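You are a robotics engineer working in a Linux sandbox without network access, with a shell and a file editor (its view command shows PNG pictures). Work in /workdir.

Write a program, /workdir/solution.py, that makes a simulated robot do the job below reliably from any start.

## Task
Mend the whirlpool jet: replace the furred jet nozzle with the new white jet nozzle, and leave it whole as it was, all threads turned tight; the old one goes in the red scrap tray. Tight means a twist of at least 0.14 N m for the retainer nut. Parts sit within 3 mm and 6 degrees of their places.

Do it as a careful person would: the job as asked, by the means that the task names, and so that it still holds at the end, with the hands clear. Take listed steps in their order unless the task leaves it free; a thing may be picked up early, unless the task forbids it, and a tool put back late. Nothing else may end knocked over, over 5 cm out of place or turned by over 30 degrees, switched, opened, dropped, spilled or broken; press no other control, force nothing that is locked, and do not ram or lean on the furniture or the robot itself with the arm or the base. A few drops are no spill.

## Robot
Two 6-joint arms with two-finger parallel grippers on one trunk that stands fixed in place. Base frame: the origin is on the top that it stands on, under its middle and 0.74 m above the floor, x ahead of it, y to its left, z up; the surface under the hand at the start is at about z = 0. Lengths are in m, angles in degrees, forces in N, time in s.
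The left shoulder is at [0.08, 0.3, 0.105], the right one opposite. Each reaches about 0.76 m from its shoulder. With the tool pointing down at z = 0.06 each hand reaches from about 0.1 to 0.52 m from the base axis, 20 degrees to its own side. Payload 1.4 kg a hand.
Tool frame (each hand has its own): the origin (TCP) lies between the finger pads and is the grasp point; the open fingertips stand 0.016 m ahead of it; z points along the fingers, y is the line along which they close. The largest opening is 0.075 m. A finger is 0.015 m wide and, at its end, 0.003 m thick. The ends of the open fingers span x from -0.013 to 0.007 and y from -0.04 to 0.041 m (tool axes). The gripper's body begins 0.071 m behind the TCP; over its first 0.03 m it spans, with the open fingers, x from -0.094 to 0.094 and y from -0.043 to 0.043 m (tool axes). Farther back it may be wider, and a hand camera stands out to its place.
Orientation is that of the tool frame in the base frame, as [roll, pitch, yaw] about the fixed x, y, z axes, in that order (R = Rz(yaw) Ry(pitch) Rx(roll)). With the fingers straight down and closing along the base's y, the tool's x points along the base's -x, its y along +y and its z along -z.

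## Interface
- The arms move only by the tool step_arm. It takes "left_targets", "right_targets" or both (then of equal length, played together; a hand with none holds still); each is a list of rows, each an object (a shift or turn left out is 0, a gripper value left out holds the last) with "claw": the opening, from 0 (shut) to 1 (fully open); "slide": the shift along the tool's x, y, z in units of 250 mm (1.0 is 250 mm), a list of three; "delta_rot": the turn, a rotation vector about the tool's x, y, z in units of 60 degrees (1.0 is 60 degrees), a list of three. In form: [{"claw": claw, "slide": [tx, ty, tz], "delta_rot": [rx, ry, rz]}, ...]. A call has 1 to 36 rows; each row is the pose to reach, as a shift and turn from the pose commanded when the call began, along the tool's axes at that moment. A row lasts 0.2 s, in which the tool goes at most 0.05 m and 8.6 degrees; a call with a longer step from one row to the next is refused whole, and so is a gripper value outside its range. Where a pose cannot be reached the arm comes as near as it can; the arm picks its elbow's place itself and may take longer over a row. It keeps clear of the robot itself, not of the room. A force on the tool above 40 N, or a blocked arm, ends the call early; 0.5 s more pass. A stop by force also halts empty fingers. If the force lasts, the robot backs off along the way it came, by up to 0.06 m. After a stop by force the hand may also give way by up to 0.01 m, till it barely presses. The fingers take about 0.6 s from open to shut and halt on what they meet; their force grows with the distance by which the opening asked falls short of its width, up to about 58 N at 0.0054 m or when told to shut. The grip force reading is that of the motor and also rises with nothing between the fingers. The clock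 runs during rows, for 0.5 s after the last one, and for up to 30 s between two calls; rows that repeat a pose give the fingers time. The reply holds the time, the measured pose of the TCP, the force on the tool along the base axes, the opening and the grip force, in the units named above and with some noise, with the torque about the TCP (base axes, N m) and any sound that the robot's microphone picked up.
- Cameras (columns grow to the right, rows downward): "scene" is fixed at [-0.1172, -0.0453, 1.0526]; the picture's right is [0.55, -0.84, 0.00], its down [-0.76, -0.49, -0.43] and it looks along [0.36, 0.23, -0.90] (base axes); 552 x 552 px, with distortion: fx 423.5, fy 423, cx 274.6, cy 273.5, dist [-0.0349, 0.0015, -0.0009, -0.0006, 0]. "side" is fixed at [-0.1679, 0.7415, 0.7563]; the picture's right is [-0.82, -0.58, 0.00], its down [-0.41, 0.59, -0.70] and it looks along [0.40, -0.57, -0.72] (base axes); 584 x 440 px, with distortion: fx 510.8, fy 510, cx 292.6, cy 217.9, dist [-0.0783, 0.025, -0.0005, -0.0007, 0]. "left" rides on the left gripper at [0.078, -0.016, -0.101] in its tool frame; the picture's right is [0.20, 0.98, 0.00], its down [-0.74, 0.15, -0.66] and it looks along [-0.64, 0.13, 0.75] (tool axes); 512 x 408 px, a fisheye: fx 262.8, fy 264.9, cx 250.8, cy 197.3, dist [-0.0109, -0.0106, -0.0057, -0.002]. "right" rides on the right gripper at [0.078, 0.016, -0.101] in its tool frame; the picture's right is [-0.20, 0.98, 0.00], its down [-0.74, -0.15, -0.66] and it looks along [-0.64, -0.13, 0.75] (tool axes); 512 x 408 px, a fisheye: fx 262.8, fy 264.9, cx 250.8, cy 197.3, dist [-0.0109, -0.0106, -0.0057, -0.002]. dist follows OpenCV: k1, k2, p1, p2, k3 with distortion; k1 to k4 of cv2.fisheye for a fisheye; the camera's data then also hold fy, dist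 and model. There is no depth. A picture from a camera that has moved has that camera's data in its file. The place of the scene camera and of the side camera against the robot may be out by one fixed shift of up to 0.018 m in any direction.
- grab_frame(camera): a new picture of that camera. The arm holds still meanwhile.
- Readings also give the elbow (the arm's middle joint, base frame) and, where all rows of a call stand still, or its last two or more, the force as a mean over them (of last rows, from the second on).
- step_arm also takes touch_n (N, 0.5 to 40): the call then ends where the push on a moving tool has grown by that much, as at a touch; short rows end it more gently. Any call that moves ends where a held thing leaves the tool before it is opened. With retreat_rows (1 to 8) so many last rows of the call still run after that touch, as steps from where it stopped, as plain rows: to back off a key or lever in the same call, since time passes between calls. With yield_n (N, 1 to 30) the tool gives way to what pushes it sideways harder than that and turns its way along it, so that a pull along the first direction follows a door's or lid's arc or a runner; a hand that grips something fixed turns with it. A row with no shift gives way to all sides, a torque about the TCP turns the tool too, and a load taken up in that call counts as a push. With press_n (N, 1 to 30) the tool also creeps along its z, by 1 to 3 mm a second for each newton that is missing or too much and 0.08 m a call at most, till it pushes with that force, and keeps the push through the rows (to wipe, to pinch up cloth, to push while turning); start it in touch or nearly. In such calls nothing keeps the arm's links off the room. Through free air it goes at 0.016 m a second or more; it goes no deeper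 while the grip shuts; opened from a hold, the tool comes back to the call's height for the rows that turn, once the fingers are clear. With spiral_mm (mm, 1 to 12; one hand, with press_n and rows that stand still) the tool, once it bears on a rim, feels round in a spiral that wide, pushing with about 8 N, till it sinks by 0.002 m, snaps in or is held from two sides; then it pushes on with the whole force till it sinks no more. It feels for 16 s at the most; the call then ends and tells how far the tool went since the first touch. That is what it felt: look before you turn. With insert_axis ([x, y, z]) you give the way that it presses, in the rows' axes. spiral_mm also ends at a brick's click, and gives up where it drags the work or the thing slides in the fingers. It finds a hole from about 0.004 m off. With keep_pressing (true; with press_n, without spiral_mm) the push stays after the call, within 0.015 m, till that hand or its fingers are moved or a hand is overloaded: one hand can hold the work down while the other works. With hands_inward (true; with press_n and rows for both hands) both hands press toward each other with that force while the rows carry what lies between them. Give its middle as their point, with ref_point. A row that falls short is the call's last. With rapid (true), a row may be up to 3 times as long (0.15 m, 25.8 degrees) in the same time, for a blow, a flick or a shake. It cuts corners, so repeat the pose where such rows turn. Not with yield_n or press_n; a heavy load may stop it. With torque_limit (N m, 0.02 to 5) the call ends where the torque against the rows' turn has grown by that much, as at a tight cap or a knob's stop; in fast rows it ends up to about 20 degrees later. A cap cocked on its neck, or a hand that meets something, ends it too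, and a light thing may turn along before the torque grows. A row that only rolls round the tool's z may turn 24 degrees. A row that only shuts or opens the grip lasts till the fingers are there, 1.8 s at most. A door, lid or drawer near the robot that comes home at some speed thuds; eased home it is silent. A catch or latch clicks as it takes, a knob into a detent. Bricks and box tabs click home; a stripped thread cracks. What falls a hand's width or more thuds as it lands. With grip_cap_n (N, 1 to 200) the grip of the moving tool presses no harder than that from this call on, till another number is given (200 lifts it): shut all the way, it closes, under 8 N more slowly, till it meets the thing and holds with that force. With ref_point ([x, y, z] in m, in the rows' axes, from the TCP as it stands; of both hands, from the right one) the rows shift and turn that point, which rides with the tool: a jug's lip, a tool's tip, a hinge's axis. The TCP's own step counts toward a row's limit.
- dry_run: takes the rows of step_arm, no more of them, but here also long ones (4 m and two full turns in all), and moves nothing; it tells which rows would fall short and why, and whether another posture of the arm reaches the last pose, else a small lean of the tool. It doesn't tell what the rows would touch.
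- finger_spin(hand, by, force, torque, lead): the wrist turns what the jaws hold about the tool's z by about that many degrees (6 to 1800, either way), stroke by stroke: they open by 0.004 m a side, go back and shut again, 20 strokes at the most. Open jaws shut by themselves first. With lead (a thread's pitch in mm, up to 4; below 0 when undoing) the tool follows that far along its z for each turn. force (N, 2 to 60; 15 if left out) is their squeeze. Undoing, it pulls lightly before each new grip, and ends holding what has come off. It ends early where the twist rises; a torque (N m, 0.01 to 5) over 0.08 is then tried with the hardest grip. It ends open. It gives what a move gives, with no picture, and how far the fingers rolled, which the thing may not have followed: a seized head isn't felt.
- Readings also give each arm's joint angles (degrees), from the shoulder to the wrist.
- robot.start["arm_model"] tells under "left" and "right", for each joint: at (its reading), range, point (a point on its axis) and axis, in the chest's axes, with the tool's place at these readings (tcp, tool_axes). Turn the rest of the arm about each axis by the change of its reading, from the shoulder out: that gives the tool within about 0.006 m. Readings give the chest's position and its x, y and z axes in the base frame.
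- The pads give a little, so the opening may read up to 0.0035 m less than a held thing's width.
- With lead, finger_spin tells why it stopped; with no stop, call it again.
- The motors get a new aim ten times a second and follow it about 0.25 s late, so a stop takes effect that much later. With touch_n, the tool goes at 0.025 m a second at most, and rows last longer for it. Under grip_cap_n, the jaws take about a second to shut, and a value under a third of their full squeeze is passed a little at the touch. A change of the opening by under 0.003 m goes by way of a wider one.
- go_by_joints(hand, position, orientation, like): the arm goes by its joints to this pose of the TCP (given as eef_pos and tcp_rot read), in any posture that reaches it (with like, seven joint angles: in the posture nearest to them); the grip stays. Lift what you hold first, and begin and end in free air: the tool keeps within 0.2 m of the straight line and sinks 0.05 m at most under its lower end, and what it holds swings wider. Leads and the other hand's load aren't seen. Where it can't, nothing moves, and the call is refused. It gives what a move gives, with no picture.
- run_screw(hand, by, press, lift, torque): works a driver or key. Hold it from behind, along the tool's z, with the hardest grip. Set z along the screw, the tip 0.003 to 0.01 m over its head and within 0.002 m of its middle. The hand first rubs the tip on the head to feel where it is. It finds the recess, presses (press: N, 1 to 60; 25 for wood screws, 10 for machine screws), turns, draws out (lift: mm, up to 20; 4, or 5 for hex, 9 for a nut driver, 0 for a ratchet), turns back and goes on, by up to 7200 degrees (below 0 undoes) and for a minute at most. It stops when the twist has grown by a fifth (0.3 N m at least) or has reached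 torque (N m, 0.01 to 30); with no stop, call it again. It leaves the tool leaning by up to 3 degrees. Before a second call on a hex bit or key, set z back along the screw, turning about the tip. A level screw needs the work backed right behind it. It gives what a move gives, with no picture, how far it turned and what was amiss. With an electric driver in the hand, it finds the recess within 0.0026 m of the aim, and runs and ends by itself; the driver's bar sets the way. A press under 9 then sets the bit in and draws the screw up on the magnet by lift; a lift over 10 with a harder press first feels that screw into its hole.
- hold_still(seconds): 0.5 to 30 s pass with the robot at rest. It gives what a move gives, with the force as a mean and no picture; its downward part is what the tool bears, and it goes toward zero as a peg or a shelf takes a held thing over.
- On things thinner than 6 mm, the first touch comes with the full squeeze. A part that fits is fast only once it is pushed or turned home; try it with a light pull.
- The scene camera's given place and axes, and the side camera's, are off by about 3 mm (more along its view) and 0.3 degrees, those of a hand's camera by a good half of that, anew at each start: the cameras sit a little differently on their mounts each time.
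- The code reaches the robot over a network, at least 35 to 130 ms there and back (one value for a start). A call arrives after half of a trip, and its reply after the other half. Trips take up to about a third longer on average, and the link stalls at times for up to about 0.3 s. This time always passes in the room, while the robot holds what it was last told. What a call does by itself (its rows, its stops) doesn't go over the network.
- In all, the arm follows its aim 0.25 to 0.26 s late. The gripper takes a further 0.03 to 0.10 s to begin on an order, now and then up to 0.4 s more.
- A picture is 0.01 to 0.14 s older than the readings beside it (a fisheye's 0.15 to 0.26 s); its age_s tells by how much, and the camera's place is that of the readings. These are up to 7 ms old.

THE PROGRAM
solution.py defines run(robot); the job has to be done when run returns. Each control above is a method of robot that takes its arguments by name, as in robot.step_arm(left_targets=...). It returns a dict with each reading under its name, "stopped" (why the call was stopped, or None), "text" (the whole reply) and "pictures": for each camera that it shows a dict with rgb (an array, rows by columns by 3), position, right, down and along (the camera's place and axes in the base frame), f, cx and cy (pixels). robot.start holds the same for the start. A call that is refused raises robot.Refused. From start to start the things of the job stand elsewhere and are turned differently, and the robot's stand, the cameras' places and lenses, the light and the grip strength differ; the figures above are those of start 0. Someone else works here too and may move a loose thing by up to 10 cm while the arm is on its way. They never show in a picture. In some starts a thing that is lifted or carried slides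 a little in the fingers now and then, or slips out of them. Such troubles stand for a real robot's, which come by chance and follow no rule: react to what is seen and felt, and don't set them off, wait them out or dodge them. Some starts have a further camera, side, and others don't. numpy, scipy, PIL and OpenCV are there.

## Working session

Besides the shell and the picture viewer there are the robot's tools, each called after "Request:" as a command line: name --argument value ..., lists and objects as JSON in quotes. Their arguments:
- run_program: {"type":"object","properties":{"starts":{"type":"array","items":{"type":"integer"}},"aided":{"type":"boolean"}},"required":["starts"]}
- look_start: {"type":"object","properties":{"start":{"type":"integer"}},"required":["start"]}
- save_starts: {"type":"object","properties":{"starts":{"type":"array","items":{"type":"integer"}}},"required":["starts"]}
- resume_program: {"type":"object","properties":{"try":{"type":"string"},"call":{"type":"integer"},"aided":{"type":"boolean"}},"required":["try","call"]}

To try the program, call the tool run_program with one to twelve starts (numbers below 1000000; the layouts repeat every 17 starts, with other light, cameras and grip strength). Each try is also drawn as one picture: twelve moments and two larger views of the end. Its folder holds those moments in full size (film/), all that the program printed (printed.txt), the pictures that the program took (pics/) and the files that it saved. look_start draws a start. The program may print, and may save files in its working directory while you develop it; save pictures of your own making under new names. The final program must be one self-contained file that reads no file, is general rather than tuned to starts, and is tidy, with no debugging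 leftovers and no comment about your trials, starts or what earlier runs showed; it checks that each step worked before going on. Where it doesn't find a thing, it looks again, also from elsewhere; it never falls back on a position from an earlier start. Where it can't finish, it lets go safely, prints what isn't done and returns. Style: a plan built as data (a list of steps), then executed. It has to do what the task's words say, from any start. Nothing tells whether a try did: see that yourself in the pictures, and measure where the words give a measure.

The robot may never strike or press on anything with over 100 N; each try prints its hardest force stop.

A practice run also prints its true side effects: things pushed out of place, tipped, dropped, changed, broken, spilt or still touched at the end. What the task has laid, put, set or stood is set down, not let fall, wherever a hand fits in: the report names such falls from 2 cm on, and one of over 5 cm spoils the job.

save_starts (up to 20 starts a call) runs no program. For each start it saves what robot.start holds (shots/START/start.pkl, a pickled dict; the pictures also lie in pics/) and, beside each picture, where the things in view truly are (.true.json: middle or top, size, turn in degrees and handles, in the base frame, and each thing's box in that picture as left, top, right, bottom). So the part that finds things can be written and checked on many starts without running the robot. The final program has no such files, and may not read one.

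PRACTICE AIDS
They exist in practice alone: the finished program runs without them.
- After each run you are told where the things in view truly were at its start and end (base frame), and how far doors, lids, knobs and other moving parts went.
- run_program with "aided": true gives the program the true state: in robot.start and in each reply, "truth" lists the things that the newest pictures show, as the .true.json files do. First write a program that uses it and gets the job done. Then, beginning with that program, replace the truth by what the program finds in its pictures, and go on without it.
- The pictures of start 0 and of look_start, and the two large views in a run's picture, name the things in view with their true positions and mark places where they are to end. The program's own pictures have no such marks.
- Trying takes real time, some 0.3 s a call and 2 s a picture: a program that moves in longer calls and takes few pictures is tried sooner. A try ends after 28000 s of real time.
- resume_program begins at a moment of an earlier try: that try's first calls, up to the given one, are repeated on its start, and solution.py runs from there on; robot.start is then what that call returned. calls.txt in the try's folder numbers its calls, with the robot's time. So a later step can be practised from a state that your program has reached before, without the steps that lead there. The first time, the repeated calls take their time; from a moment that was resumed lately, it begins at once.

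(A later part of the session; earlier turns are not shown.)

View /workdir/v/a.png

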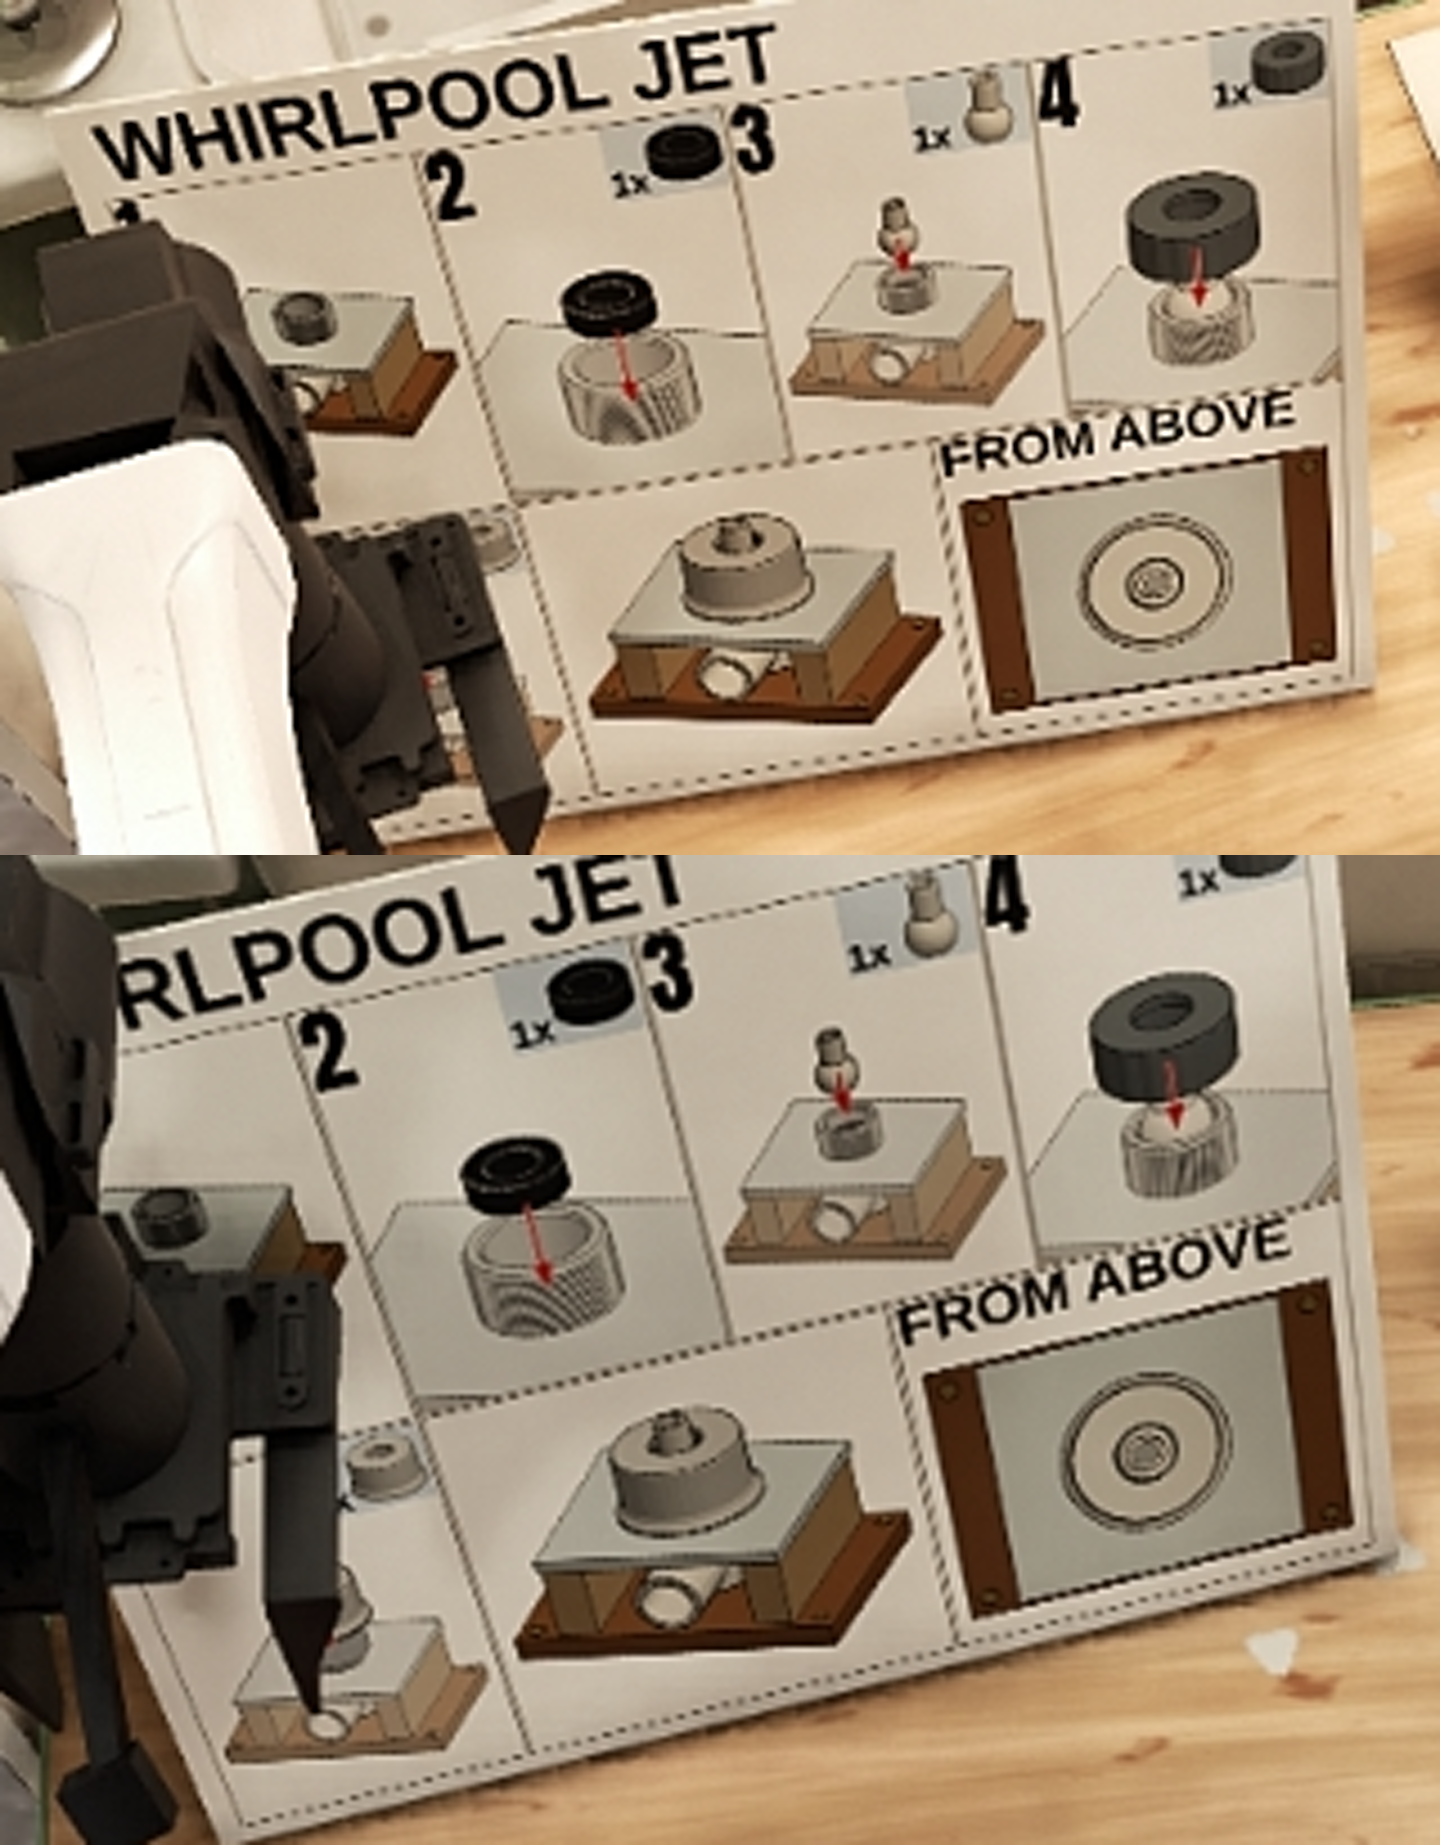

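View /workdir/v/b.png

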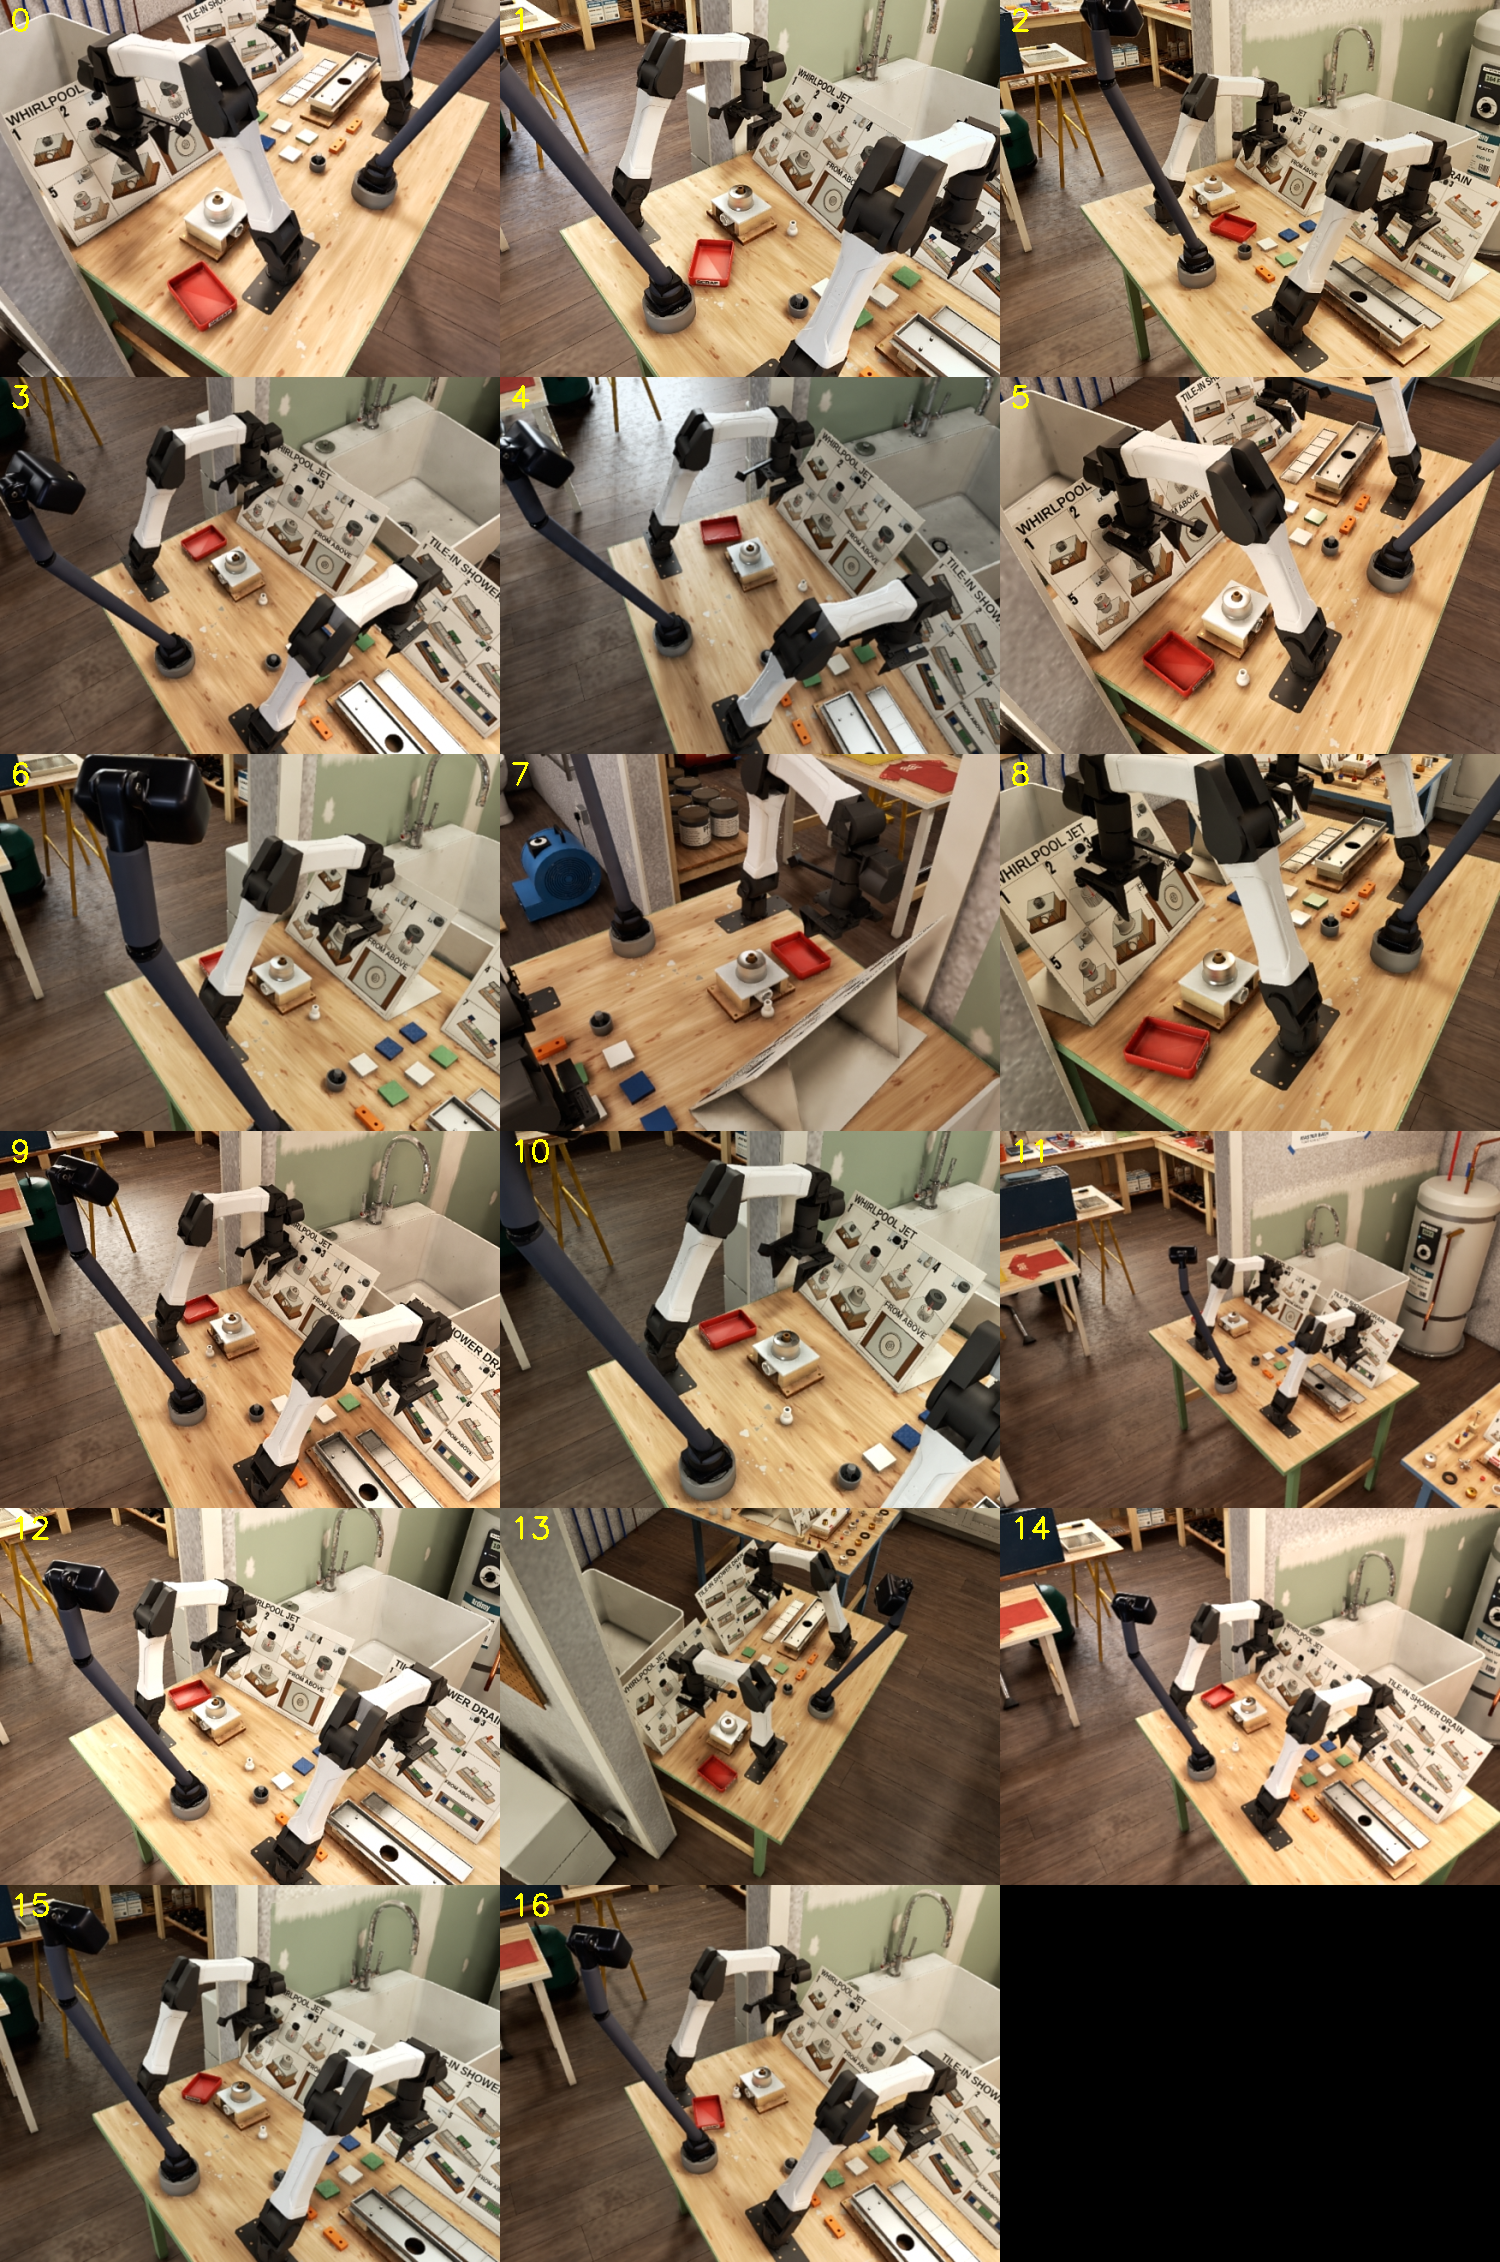

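```bash
mkdir -p /workdir/dev && cd /workdir/dev && cat > kin.py <<'EOF'
import numpy as np, pickle
from scipy.spatial.transform import Rotation as Rot
from scipy.optimize import least_squares
class Chain:
    def __init__(s, start, hand):
        m=start['arm_model'][hand]; keep=[0,1,3,4,5,6]
        s.at=np.array(m['at'])[keep]; s.rng=np.array(m['range'])[keep]
        c=np.array(start['chest position'])
        s.pt=np.array(m['point'])[keep]+c; s.ax=np.array(m['axis'])[keep]; s.ax/=np.linalg.norm(s.ax,axis=1)[:,None]
        s.tcp=np.array(m['tcp'])+c; s.R=np.array(m['tool_axes']).T
    def fk(s,q,full=False):
        R=np.eye(3); t=np.zeros(3); pts=[]; axs=[]
        for p,a,d in zip(s.pt,s.ax,np.radians(np.array(q)-s.at)):
            pts.append(R@p+t); axs.append(R@a)
            Q=Rot.from_rotvec(a*d).as_matrix(); t=t+R@(p-Q@p); R=R@Q
        if full: return R@s.tcp+t,R@s.R,np.array(pts),np.array(axs)
        return R@s.tcp+t,R@s.R
    def ik(s,p,R,q0=None):
        q0=s.at if q0 is None else q0
        def f(q):
            a,B=s.fk(q); return np.r_[(a-p)*1000,np.degrees(Rot.from_matrix(B@R.T).as_rotvec())*2]
        r=least_squares(f,np.clip(q0,s.rng[:,0]+1e-3,s.rng[:,1]-1e-3),bounds=(s.rng[:,0],s.rng[:,1]))
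        return r.x,np.linalg.norm(r.fun[:3]),np.linalg.norm(r.fun[3:])/2
def down(yaw):
    return Rot.from_euler('z',yaw,degrees=True).as_matrix()@np.diag([-1.,1,-1])
if __name__=='__main__':
    np.set_printoptions(precision=3,suppress=True,linewidth=150)
    st=pickle.load(open('../shots/0/start.pkl','rb')); ch=Chain(st,'left')
    print(ch.fk(ch.at)); 
    print(ch.fk([0,0,0,0,90,0],True))
    for r in [0.06,0.08,0.1,0.13,0.16,0.2,0.25,0.3,0.35,0.4,0.45,0.5]:
        row=[]
        for z in [0.015,0.08,0.12,0.15,0.18,0.21,0.25]:
            q,e,a=ch.ik(np.array([0.06+r,0.3,z]),down(0)); row.append('%4.0f %4.0f %3.0f%s'%(q[1],q[2],q[3],'*' if e+a>0.5 else ' '))
        print(r,' | '.join(row))
EOF
python3 kin.py
```

```text
(array([0.397, 0.295, 0.122]), array([[-1.   , -0.005,  0.009],
       [-0.006,  1.   , -0.011],
       [-0.009, -0.011, -1.   ]]))
(array([0.064, 0.3  , 0.854]), array([[ 1., -0.,  0.],
       [ 0.,  1., -0.],
       [ 0.,  0.,  1.]]), array([[ 0.06 ,  0.3  ,  0.064],
       [ 0.08 ,  0.3  ,  0.105],
       [ 0.08 ,  0.3  ,  0.369],
       [ 0.02 ,  0.3  ,  0.614],
       [-0.019,  0.3  ,  0.688],
       [ 0.02 ,  0.3  ,  0.723]]), array([[ 0.,  0., -1.],
       [-0.,  1.,  0.],
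       [-0.,  1.,  0.],
       [-0.,  1., -0.],
       [-1., -0.,  0.],
       [-0.,  0., -1.]]))
0.06  -38  155  63  |  -40  141  79  |  -38  131  87  |  -39  127  88* |  -41  122  88* |  -44  118  88* |  -47  110  88*
0.08  -31  152  59  |  -34  139  75  |  -34  129  84  |  -34  123  88* |  -36  120  88* |  -39  115  88* |  -42  108  88*
0.1  -25  150  56  |  -29  136  73  |  -29  127  82  |  -28  120  88  |  -31  116  88* |  -34  112  88* |  -37  106  88*
0.13  -17  145  52  |  -21  132  69  |  -22  123  79  |  -21  116  85  |  -23  111  88* |  -26  107  88* |  -30  102  88*
0.16   -9  139  50  |  -14  127  67  |  -15  119  76  |  -15  112  83  |  -15  105  88* |  -19  102  88* |  -23   97  88*
0.2   -0  131  49  |   -5  120  65  |   -6  112  75  |   -6  105  81  |   -5   97  88  |   -9   94  88* |  -14   90  88*
0.25   10  119  50  |    6  109  65  |    5  101  74  |    5   94  81  |    6   86  88  |    2   84  88* |   -3   80  88*
0.3   20  106  54  |   16   96  68  |   16   88  77  |   16   80  83  |   15   75  88* |   11   73  88* |    7   70  88*
0.35   30   91  58  |   28   80  72  |   28   71  81  |   28   63  88* |   24   62  88* |   21   61  88* |   17   58  88*
0.4   42   73  66  |   41   60  80  |   41   50  88* |   37   50  88* |   33   49  88* |   30   48  88* |   26   45  88*
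0.45   57   45  78  |   55   34  88* |   49   35  88* |   45   36  88* |   42   35  88* |   39   34  88* |   36   32  88*
0.5   73   14  87* |   63   18  88* |   58   19  88* |   55   20  88* |   51   19  88* |   49   18  88* |   46   16  88*
```

```bash
cd /workdir/dev && cat > base0.py <<'EOF'
import numpy as np, pickle, cv2, time
from scipy.spatial.transform import Rotation as Rot
np.set_printoptions(precision=4,suppress=True,linewidth=160)
def down(yaw,tilt=0):
    return Rot.from_euler('z',yaw,degrees=True).as_matrix()@Rot.from_euler('y',tilt,degrees=True).as_matrix()@np.diag([-1.,1,-1])
class A:
    def __init__(s,robot,hand='left'):
        s.r=robot; s.h=hand; s.log=[]; s.take(robot.start,'start'); s.cp,s.cR=s.p.copy(),s.R.copy(); s.claw=1.0
    def take(s,o,tag):
        s.o=o
        if s.h+'_eef_pos' in o:
            s.p=np.array(o[s.h+'_eef_pos']); s.R=Rot.from_euler('xyz',o[s.h+'_tcp_rot'],degrees=True).as_matrix()
        s.log.append((tag,o))
    def show(s,tag):
        o=s.o;h=s.h
        print(tag,'t',o['t'],'p',s.p,'dp mm',((s.p-s.cp)*1000).round(1),'dR',np.degrees(Rot.from_matrix(s.R@s.cR.T).as_rotvec()).round(1),'F',o[h+'_force'],'T',o[h+'_torque'],'w',o[h+'_grip_width'],o[h+'_finger_force'],'q',o[h+'_joint angles'],o['stopped'],list(o.get('pictures',{})))
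    def go(s,p,R=None,claw=None,v=0.03,w=7,hold=1,tag='go',**kw):
        p=np.array(p,float); R=s.cR if R is None else R
        d=s.cR.T@(p-s.cp); rv=np.degrees(Rot.from_matrix(s.cR.T@R).as_rotvec())
        n=max(1,int(np.ceil(max(np.linalg.norm(d)/v,np.linalg.norm(rv)/w))))
        if claw is not None: s.claw=claw
        rows=[dict(claw=s.claw,slide=list(d*min(1,(i+1)/n)/0.25),delta_rot=list(rv*min(1,(i+1)/n)/60)) for i in range(n+hold)]
        o=s.r.step_arm(**{s.h+'_targets':rows},**kw); s.take(o,tag); s.cp,s.cR=p,R; s.show(tag); return o
    def look(s,cam=None,tag='look'):
        o=s.r.grab_frame(camera=cam or s.h); s.log.append((tag,o)); return o
    def save(s,name): pickle.dump(s.log,open(name,'wb'))
EOF
cat > e1.py <<'EOF'
def run(robot):
    a=A(robot)
    import os; print(os.getcwd(), os.path.exists('/workdir/dev'))
    T={t['name']:t for t in robot.start['truth']}
    J=np.array(T['chrome trim ring']['centre']); print(J)
    yaw=np.degrees(np.arctan2(J[1]-0.3,J[0]-0.06))
    a.go([a.p[0]-0.05,a.p[1],0.16])
    print(a.o['text'])
    for k,(dx,z,dy) in enumerate([(0,0.17,0),(0,0.14,0),(0,0.14,60),(0,0.14,-60),(-0.04,0.16,0),(0,0.12,0)]):
        a.go([J[0]+dx*np.cos(np.radians(yaw)),J[1]+dx*np.sin(np.radians(yaw)),z],down(yaw+dy))
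        o=a.look()
        if k==0: print(o['text'],o.keys())
    a.save('log.pkl')
EOF
cat base0.py e1.py > ../solution.py
```

```text
(no output)
```

Request:
run_program --starts '[3]' --aided true

```text
start 3: the program ran to its end; ended at 16 s after 13 calls; force stops 0; side effects: none; picture: runs/002_start3/film.png
truly, at the start (base frame, m): white jet nozzle middle [0.293, 0.019, 0.018], turned -87.0 degrees; retainer nut middle [0.28, 0.137, 0.074], turned -90.0 degrees; chrome trim ring middle [0.28, 0.137, 0.073], turned -90.0 degrees; furred jet nozzle middle [0.28, 0.137, 0.083], turned -90.0 degrees; jet scrap top [0.265, 0.294, 0.004], turned -87.0 degrees; white mosaic tile middle [0.358, -0.238, 0.006], turned -87.0 degrees; green mosaic tile middle [0.438, -0.238, 0.006], turned -88.0 degrees; green mosaic tile middle [0.278, -0.238, 0.006], turned -95.0 degrees; red scrap tray middle [0.265, 0.294, 0.013], turned -87.0 degrees; blue mosaic tile middle [0.358, -0.153, 0.006], turned -86.0 degrees; blue mosaic tile middle [0.438, -0.153, 0.006], turned -92.0 degrees; drain leaflet middle [0.594, -0.393, 0.133], turned -90.0 degrees; jet leaflet middle [0.53, 0.126, 0.133], turned -80.0 degrees; white mosaic tile middle [0.278, -0.153, 0.006], turned -93.0 degrees; drain cover middle [0.41, -0.483, 0.004], turned -90.0 degrees; spacer block middle [0.195, -0.253, 0.007], turned 0.0 degrees
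truly, at the end (base frame, m): white jet nozzle middle [0.293, 0.019, 0.018], turned -87.0 degrees; retainer nut middle [0.28, 0.137, 0.074], turned -90.0 degrees; chrome trim ring middle [0.28, 0.137, 0.073], turned -90.0 degrees; furred jet nozzle middle [0.28, 0.137, 0.083], turned -90.0 degrees; jet scrap top [0.265, 0.294, 0.004], turned -87.0 degrees; white mosaic tile middle [0.358, -0.238, 0.006], turned -87.0 degrees; green mosaic tile middle [0.438, -0.238, 0.006], turned -88.0 degrees; green mosaic tile middle [0.278, -0.238, 0.006], turned -95.0 degrees; blue mosaic tile middle [0.358, -0.153, 0.006], turned -86.0 degrees; blue mosaic tile middle [0.438, -0.153, 0.006], turned -92.0 degrees; red scrap tray middle [0.265, 0.294, 0.013], turned -87.0 degrees; drain leaflet middle [0.594, -0.393, 0.133], turned -90.0 degrees; white mosaic tile middle [0.278, -0.153, 0.006], turned -93.0 degrees; drain cover middle [0.41, -0.483, 0.004], turned -90.0 degrees; spacer block middle [0.195, -0.253, 0.007], turned 0.0 degrees; spacer block middle [0.195, -0.353, 0.007], turned 0.0 degrees
/workdir/runs/002_start3 True
[0.28  0.137 0.073]
go t 1.2 p [0.3512 0.2942 0.1592] dp mm [ 4.8  0.  -0.8] dR [ 0.  -0.4 -0.1] F [5.9, 0.1, 3.2] T [0.03, -0.06, -0.02] w 0.0753 0.1 q [0.6, 13.9, 0.0, 81.1, 84.4, 89.3, 0.8] None []
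t: 1.2
left_eef_pos: [0.3512, 0.2942, 0.1592]
left_tcp_rot: [-179.3, 0.6, -179.8]
left_force: [5.9, 0.1, 3.2]
left_torque: [0.03, -0.06, -0.02]
left_grip_width: 0.0753
left_finger_force: 0.1
left_joint angles: [0.6, 13.9, 0.0, 81.1, 84.4, 89.3, 0.8]
left_elbow: [0.142, 0.2995, 0.36]
right_eef_pos: [0.397, -0.2942, 0.126]
right_tcp_rot: [179.4, -0.5, 179.9]
right_force: [-0.7, 1.1, 0.8]
right_torque: [0.01, 0.0, -0.02]
right_grip_width: 0.0751
right_finger_force: 0.0
right_joint angles: [0.6, 25.0, 0.0, 73.8, 81.6, 89.4, 0.7]
right_elbow: [0.1955, -0.3004, 0.3438]
left joints allow a turn about the tool's z of: [120.0, -120.0]
chest position: [-0.0001, -0.0001, 0.1049]
chest axes: [[1.0, 0.0, 0.0], [0.0, 1.0, 0.0], [0.0, 0.0, 1.0]]
go t 3.2 p [0.2755 0.137  0.1687] dp mm [-4.5  0.  -1.3] dR [-0.8  0.5  0.1] F [-5.5, 3.4, -5.7] T [-0.1, -0.04, -0.01] w 0.0753 0.1 q [36.5, 9.9, 0.0, 83.9, 86.1, 89.1, 0.1] None []
taken dict_keys(['stopped', 'text', 'taken', 'truth', 'pictures'])
go t 4.3 p [0.2773 0.1354 0.145 ] dp mm [-2.7 -1.6  5. ] dR [-0.7  0.5  0.1] F [1.2, -1.1, 2.7] T [-0.06, 0.11, -0.03] w 0.0753 0.1 q [36.5, 9.8, 0.0, 89.4, 80.8, 89.1, 0.2] None []
go t 7.0 p [0.2807 0.1328 0.1394] dp mm [ 0.7 -4.2 -0.6] dR [-0.1  0.9 -1.5] F [6.0, -4.7, 3.1] T [-0.02, 0.06, -0.05] w 0.0753 0.0 q [29.7, 7.3, 0.0, 93.7, 79.9, 89.5, 51.7] None []
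go t 11.4 p [0.2805 0.1347 0.1383] dp mm [ 0.5 -2.3 -1.7] dR [0.1 1.1 1.4] F [6.4, -3.1, 2.5] T [-0.02, 0.06, 0.06] w 0.0753 0.0 q [43.6, 7.2, 0.0, 93.9, 79.8, 89.3, -51.5] None []
go t 14.1 p [0.2506 0.1559 0.1597] dp mm [ 2.7 -4.9 -0.3] dR [-0.3  0.5 -1.6] F [3.0, -4.0, 1.9] T [-0.11, -0.01, -0.06] w 0.0753 0.0 q [36.9, 2.9, 0.0, 93.8, 83.5, 89.5, -1.1] None []
go t 15.4 p [0.278  0.1333 0.125 ] dp mm [-2.  -3.7  5. ] dR [-0.5  0.1 -0.9] F [0.3, -1.2, 3.1] T [-0.01, 0.1, -0.05] w 0.0753 0.0 q [37.2, 9.8, 0.0, 93.9, 76.1, 89.5, -0.3] None []
```

```bash
cd /workdir; ls runs/002_start3 runs/002_start3/pics; cat runs/002_start3/calls.txt | cut -c1-200; cat > dev/mont.py <<'EOF'
import sys,cv2,glob,numpy as np
def mont(files,out,cols=3,scale=1.0,crop=None):
    ims=[]
    for f in files:
        m=cv2.imread(f) if isinstance(f,str) else f
        if crop: m=m[crop[1]:crop[3],crop[0]:crop[2]]
        m=cv2.resize(m,None,fx=scale,fy=scale,interpolation=cv2.INTER_CUBIC if scale>1 else cv2.INTER_AREA)
        if isinstance(f,str): cv2.putText(m,f.split('/')[-1][:-4],(5,18),0,0.6,(0,255,255),2)
        ims.append(m)
    h=max(m.shape[0] for m in ims); w=max(m.shape[1] for m in ims)
    ims=[cv2.copyMakeBorder(m,0,h-m.shape[0],0,w-m.shape[1],0) for m in ims]
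    while len(ims)%cols: ims.append(np.zeros_like(ims[0]))
    cv2.imwrite(out,np.vstack([np.hstack(ims[i:i+cols]) for i in range(0,len(ims),cols)]))
if __name__=='__main__':
    cols=int(sys.argv[1]); scale=float(sys.argv[2]); a=sys.argv[3:]; crop=None
    if ',' in a[0]: crop=[int(x) for x in a[0].split(',')]; a=a[1:]
    mont(a,'/workdir/v/a.png',cols,scale,crop)
EOF
python3 dev/mont.py 3 1 $(ls runs/002_start3/pics/*left.png | tail -6)
```

```text
runs/002_start3:
calls.txt
film
film.png
log.pkl
pics
printed.txt
solution.py

runs/002_start3/pics:
000_left.json
000_left.png
000_right.json
000_right.png
000_scene.json
000_scene.png
000_side.json
000_side.png
003_left.json
003_left.png
005_left.json
005_left.png
008_left.json
008_left.png
010_left.json
010_left.png
013_left.json
013_left.png
015_left.json
015_left.png
1 1.2 s step_arm
2 3.2 s step_arm
3 3.3 s grab_frame
4 4.3 s step_arm
5 4.4 s grab_frame
6 7.0 s step_arm
7 7.0 s grab_frame
8 11.4 s step_arm
9 11.5 s grab_frame
10 14.1 s step_arm
11 14.2 s grab_frame
12 15.4 s step_arm
13 15.5 s grab_frame
```

View /workdir/v/a.png

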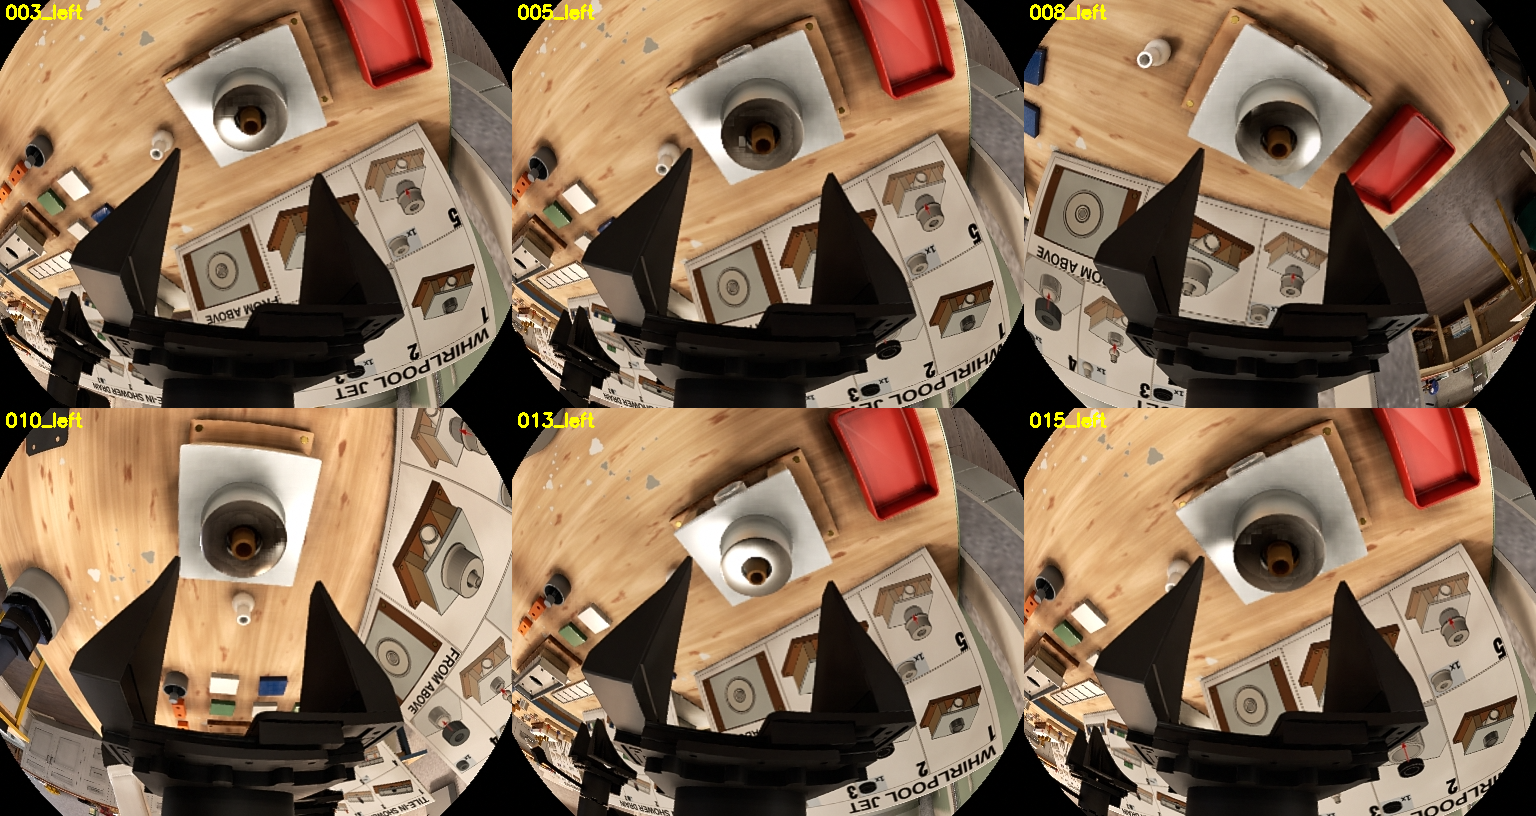

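```bash
cd /workdir/dev; cat > cam.py <<'EOF'
import numpy as np, cv2, pickle, json
from scipy.spatial.transform import Rotation as Rot
np.set_printoptions(precision=4,suppress=True,linewidth=160)
def proj(c,P,pos=None,R=None):
    pos=c['position'] if pos is None else pos
    R=np.array([c['right'],c['down'],c['along']]).T if R is None else R
    X=(np.atleast_2d(P)-pos)@R; k=c['dist']
    if c['model']=='fisheye':
        r=np.hypot(X[:,0],X[:,1])+1e-12; th=np.arctan2(r,X[:,2]); t2=th*th
        s=th*(1+t2*(k[0]+t2*(k[1]+t2*(k[2]+t2*k[3]))))/r; x,y=X[:,0]*s,X[:,1]*s
    else:
        a,b=X[:,0]/X[:,2],X[:,1]/X[:,2]; r2=a*a+b*b; g=1+r2*(k[0]+r2*(k[1]+r2*k[4]))
        x=a*g+2*k[2]*a*b+k[3]*(r2+2*a*a); y=b*g+k[2]*(r2+2*b*b)+2*k[3]*a*b
    return np.c_[c['f']*x+c['cx'],c['fy']*y+c['cy']]
def circ(c,r,z,n=60):
    a=np.linspace(0,2*np.pi,n); return np.c_[c[0]+r*np.cos(a),c[1]+r*np.sin(a),np.full(n,z)]
def draw(im,uv,S,col=(0,255,0),off=(0,0)):
    for u in (uv-off+0.5)*S-0.5:
        if np.all(np.abs(u)<1e4): cv2.circle(im,(int(u[0]*16),int(u[1]*16)),14,col,-1,cv2.LINE_AA,4)
def pics(log,cam='left'):
    out=[];last=None
    for tag,o in log:
        if 'left_eef_pos' in o: last=o
        if cam in o.get('pictures',{}): out.append((o['pictures'][cam],last,tag))
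    return out
EOF
python3 -c "
from cam import *
from mont import mont
log=pickle.load(open('../runs/002_start3/log.pkl','rb'))
ims=[]
for c,o,_ in pics(log)[1:]:
    S=3; off=np.array([130,0]); im=cv2.resize(c['rgb'][0:220,130:380,::-1],None,fx=S,fy=S,interpolation=cv2.INTER_CUBIC)
    J=[0.28,0.137]
    draw(im,proj(c,circ(J,0.032,0.056,30)),S,off=off); draw(im,proj(c,circ(J,0.007,0.101,12)),S,off=off)
    R=Rot.from_euler('xyz',o['left_tcp_rot'],degrees=True).as_matrix(); p=np.array(o['left_eef_pos'])
    print(R.T@(c['position']-p), R.T@c['right'],R.T@c['down'],R.T@c['along'])
    draw(im,proj(c,p+np.array([[0,0,0],[0,.0375,0.016],[0,-.0375,0.016]])@R.T),S,(0,0,255),off=off)
    ims.append(im)
mont(ims[:4],'../v/a.png',2)
"
```

```text
[ 0.0781 -0.0166 -0.1006] [0.204  0.979  0.0012] [-0.7387  0.1548 -0.6561] [-0.6425  0.1329  0.7547]
[ 0.0776 -0.0167 -0.1   ] [0.2042 0.979  0.0021] [-0.7356  0.1549 -0.6596] [-0.6459  0.1332  0.7517]
[ 0.0784 -0.0166 -0.1006] [ 0.2069  0.9783 -0.0004] [-0.7388  0.156  -0.6557] [-0.6414  0.136   0.755 ]
[ 0.0776 -0.0162 -0.1008] [0.1999 0.9798 0.0009] [-0.7389  0.1514 -0.6566] [-0.6435  0.1307  0.7542]
[ 0.078  -0.0172 -0.1004] [0.2075 0.9782 0.0011] [-0.7376  0.1571 -0.6568] [-0.6426  0.1354  0.7541]
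[ 0.0778 -0.017  -0.1002] [0.2035 0.9791 0.0018] [-0.7361  0.1542 -0.6592] [-0.6456  0.1327  0.752 ]
```

View /workdir/v/a.png

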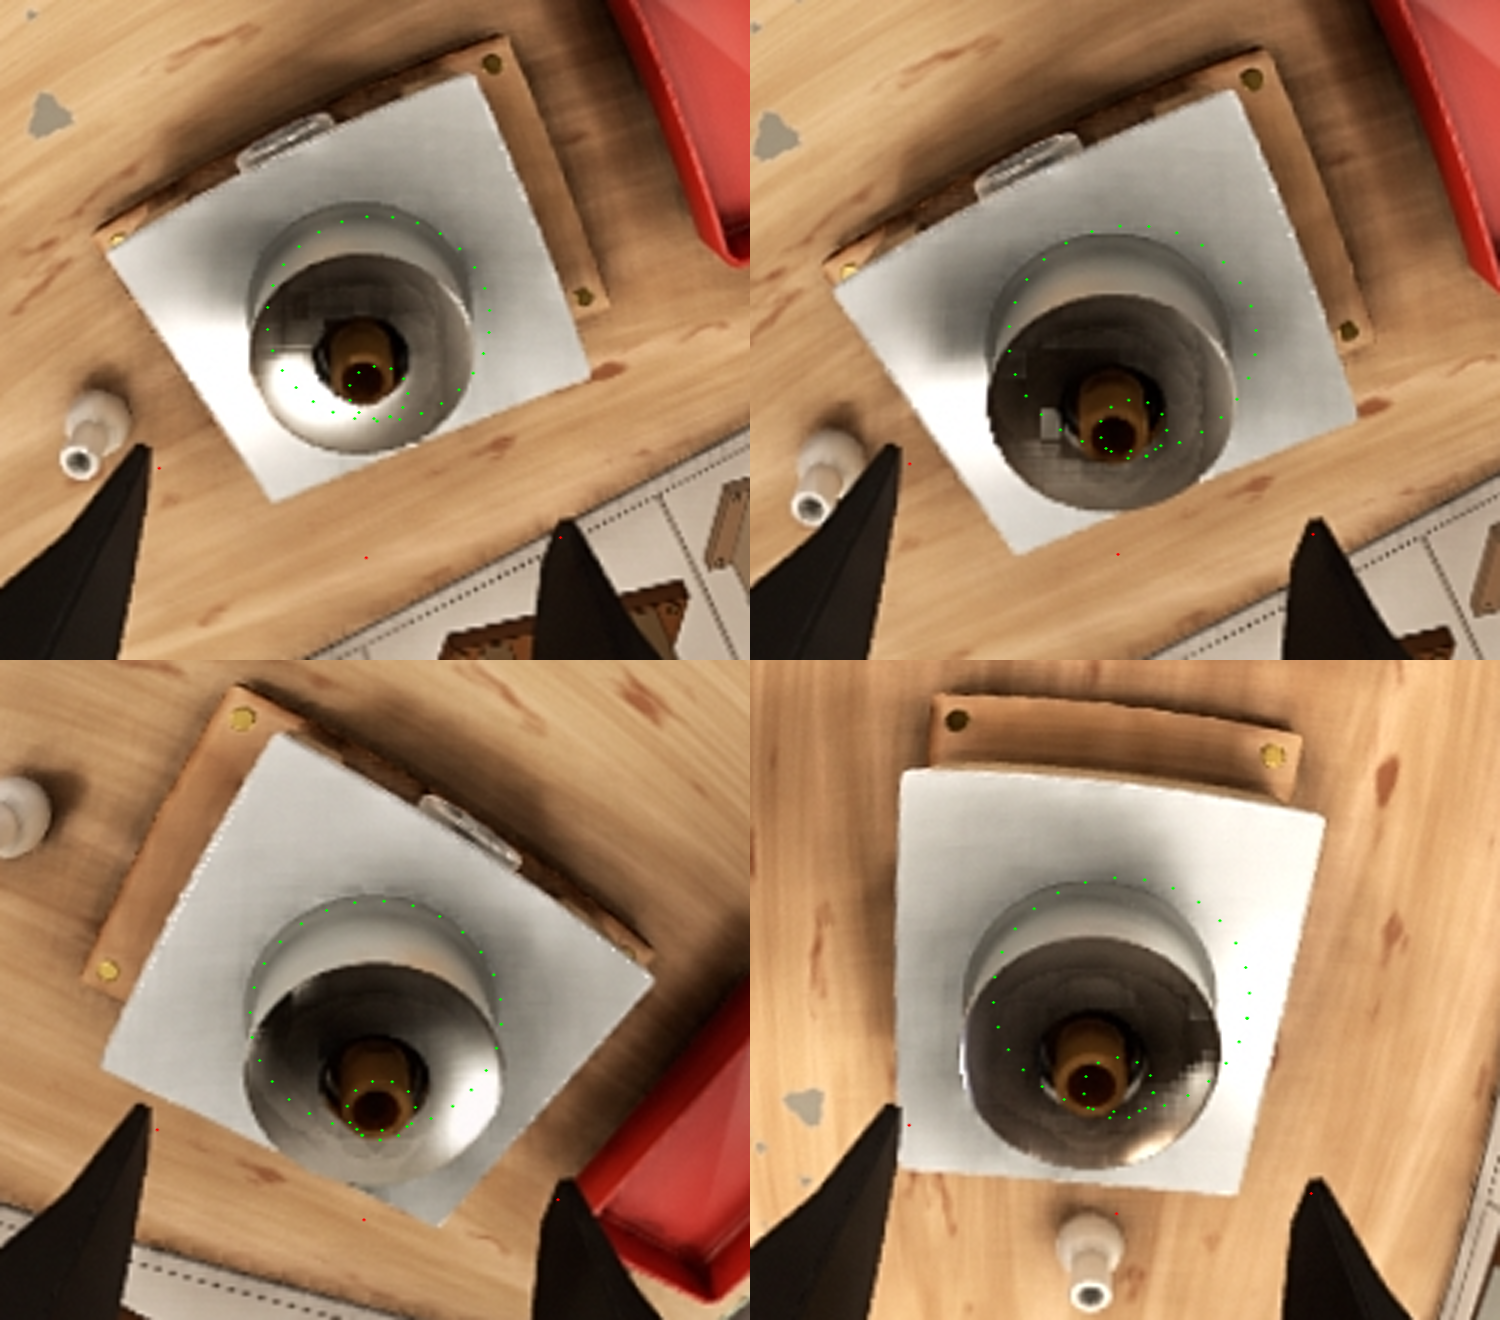

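```bash
cd /workdir/dev; cat > ba0.py <<'EOF'
from cam import *
from mont import mont
from scipy.optimize import least_squares
from scipy.ndimage import map_coordinates
log=pickle.load(open('../runs/002_start3/log.pkl','rb'))
V=pics(log)[1:]
J=np.array([0.28,0.137,0])
def camR(c): 
    R=np.array([c['right'],c['down'],c['along']]).T; return Rot.from_matrix(R).as_matrix()
def pose(c,x): return c['position']+x[:3]*1e-3, Rot.from_rotvec(np.radians(x[3:6])).as_matrix()@camR(c)
def plate(g,n=30):
    a,b=g[0]*1e-3,g[1]*1e-3; C=np.array([[-a,-b],[a,-b],[a,b],[-a,b],[-a,-b]]); t=np.linspace(0.04,0.96,n)[:,None]
    P=np.vstack([C[i]*(1-t)+C[i+1]*t for i in range(4)]); N=np.repeat([[0,-1,0],[1,0,0],[0,1,0],[-1,0,0]],n,0)
    return np.c_[P,np.full(len(P),0.056)]+J,N
def search(c,uv,nrm,w):
    rgb=c['rgb'].astype(float); W=(rgb[...,2]-0.75*rgb[...,0])
    s=np.arange(-w,w+.01,0.25); X=uv[:,None]+nrm[:,None]*s[None,:,None]
    pr=map_coordinates(cv2.GaussianBlur(W,(0,0),0.8),[X[...,1],X[...,0]],order=3,mode='nearest')
    g=-np.gradient(pr,axis=1)*4; k=g.argmax(1); return uv+nrm*s[k][:,None], g.max(1)
xs=np.zeros((len(V),6)); g=np.array([47.,56.])
for it,w in enumerate([14,8,5,3,3]):
    obs=[]
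    for (c,o,_),x in zip(V,xs):
        P,N=plate(g); uv=proj(c,P,*pose(c,x)); T=proj(c,P+np.cross([0,0,1],N)*1e-4,*pose(c,x))-uv
        n=np.c_[T[:,1],-T[:,0]]; n/=np.linalg.norm(n,axis=1)[:,None]; n*=np.sign(np.sum(n*(proj(c,P+N*1e-4,*pose(c,x))-uv),1))[:,None]
        q,s=search(c,uv,n,w); obs.append((q,n,s>8))
    def f(z):
        P,_=plate(z[:2]); r=[]
        for i,((c,o,_),(q,n,ok)) in enumerate(zip(V,obs)):
            x=z[2+6*i:8+6*i]; r.append(np.sum((proj(c,P,*pose(c,x))-q)*n,1)[ok]); r.append(x/[30,30,30,20,20,20])
        return np.concatenate(r)
    r=least_squares(f,np.r_[g,xs.ravel()],loss='cauchy',f_scale=w/8); g=r.x[:2]; xs=r.x[2:].reshape(-1,6); print(g,np.median(abs(r.fun)))
print(xs.round(1))
ims=[]
for (c,o,_),x in zip(V,xs):
    S=3; off=np.array([130,0]); im=cv2.resize(c['rgb'][0:220,130:380,::-1],None,fx=S,fy=S,interpolation=cv2.INTER_CUBIC)
    for P in [plate(g,12)[0],circ(J,0.032,0.058,30),circ(J,0.007,0.101,12),circ(J,0.029,0.09,30),circ([.293,.019],0.007,0.036,10)]: draw(im,proj(c,P,*pose(c,x)),S,off=off)
    ims.append(im)
mont(ims[:4],'../v/a.png',2)
pickle.dump((g,xs),open('ba0.pkl','wb'))
EOF
python3 ba0.py
```

```text
[49.7313 55.4652] 0.12731718565747863
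[49.7065 55.4793] 0.10854046618549068
[49.6817 55.4989] 0.08666285947757503
[49.6789 55.5199] 0.048500051445472356
[49.6851 55.5087] 0.03271242709822533
[[-1.7 -0.4 -2.2  1.2 -2.4 -0.8]
 [-3.1 -0.1  1.   2.2 -1.5 -0.8]
 [-6.5 -1.  -4.3  1.9 -2.  -1.9]
 [-2.4 -5.3  4.8  2.  -2.9  0.6]
 [ 0.5  0.2 -2.   1.3 -2.2 -2. ]
 [-2.4  0.4 -0.1  1.7 -1.7 -1.2]]
```

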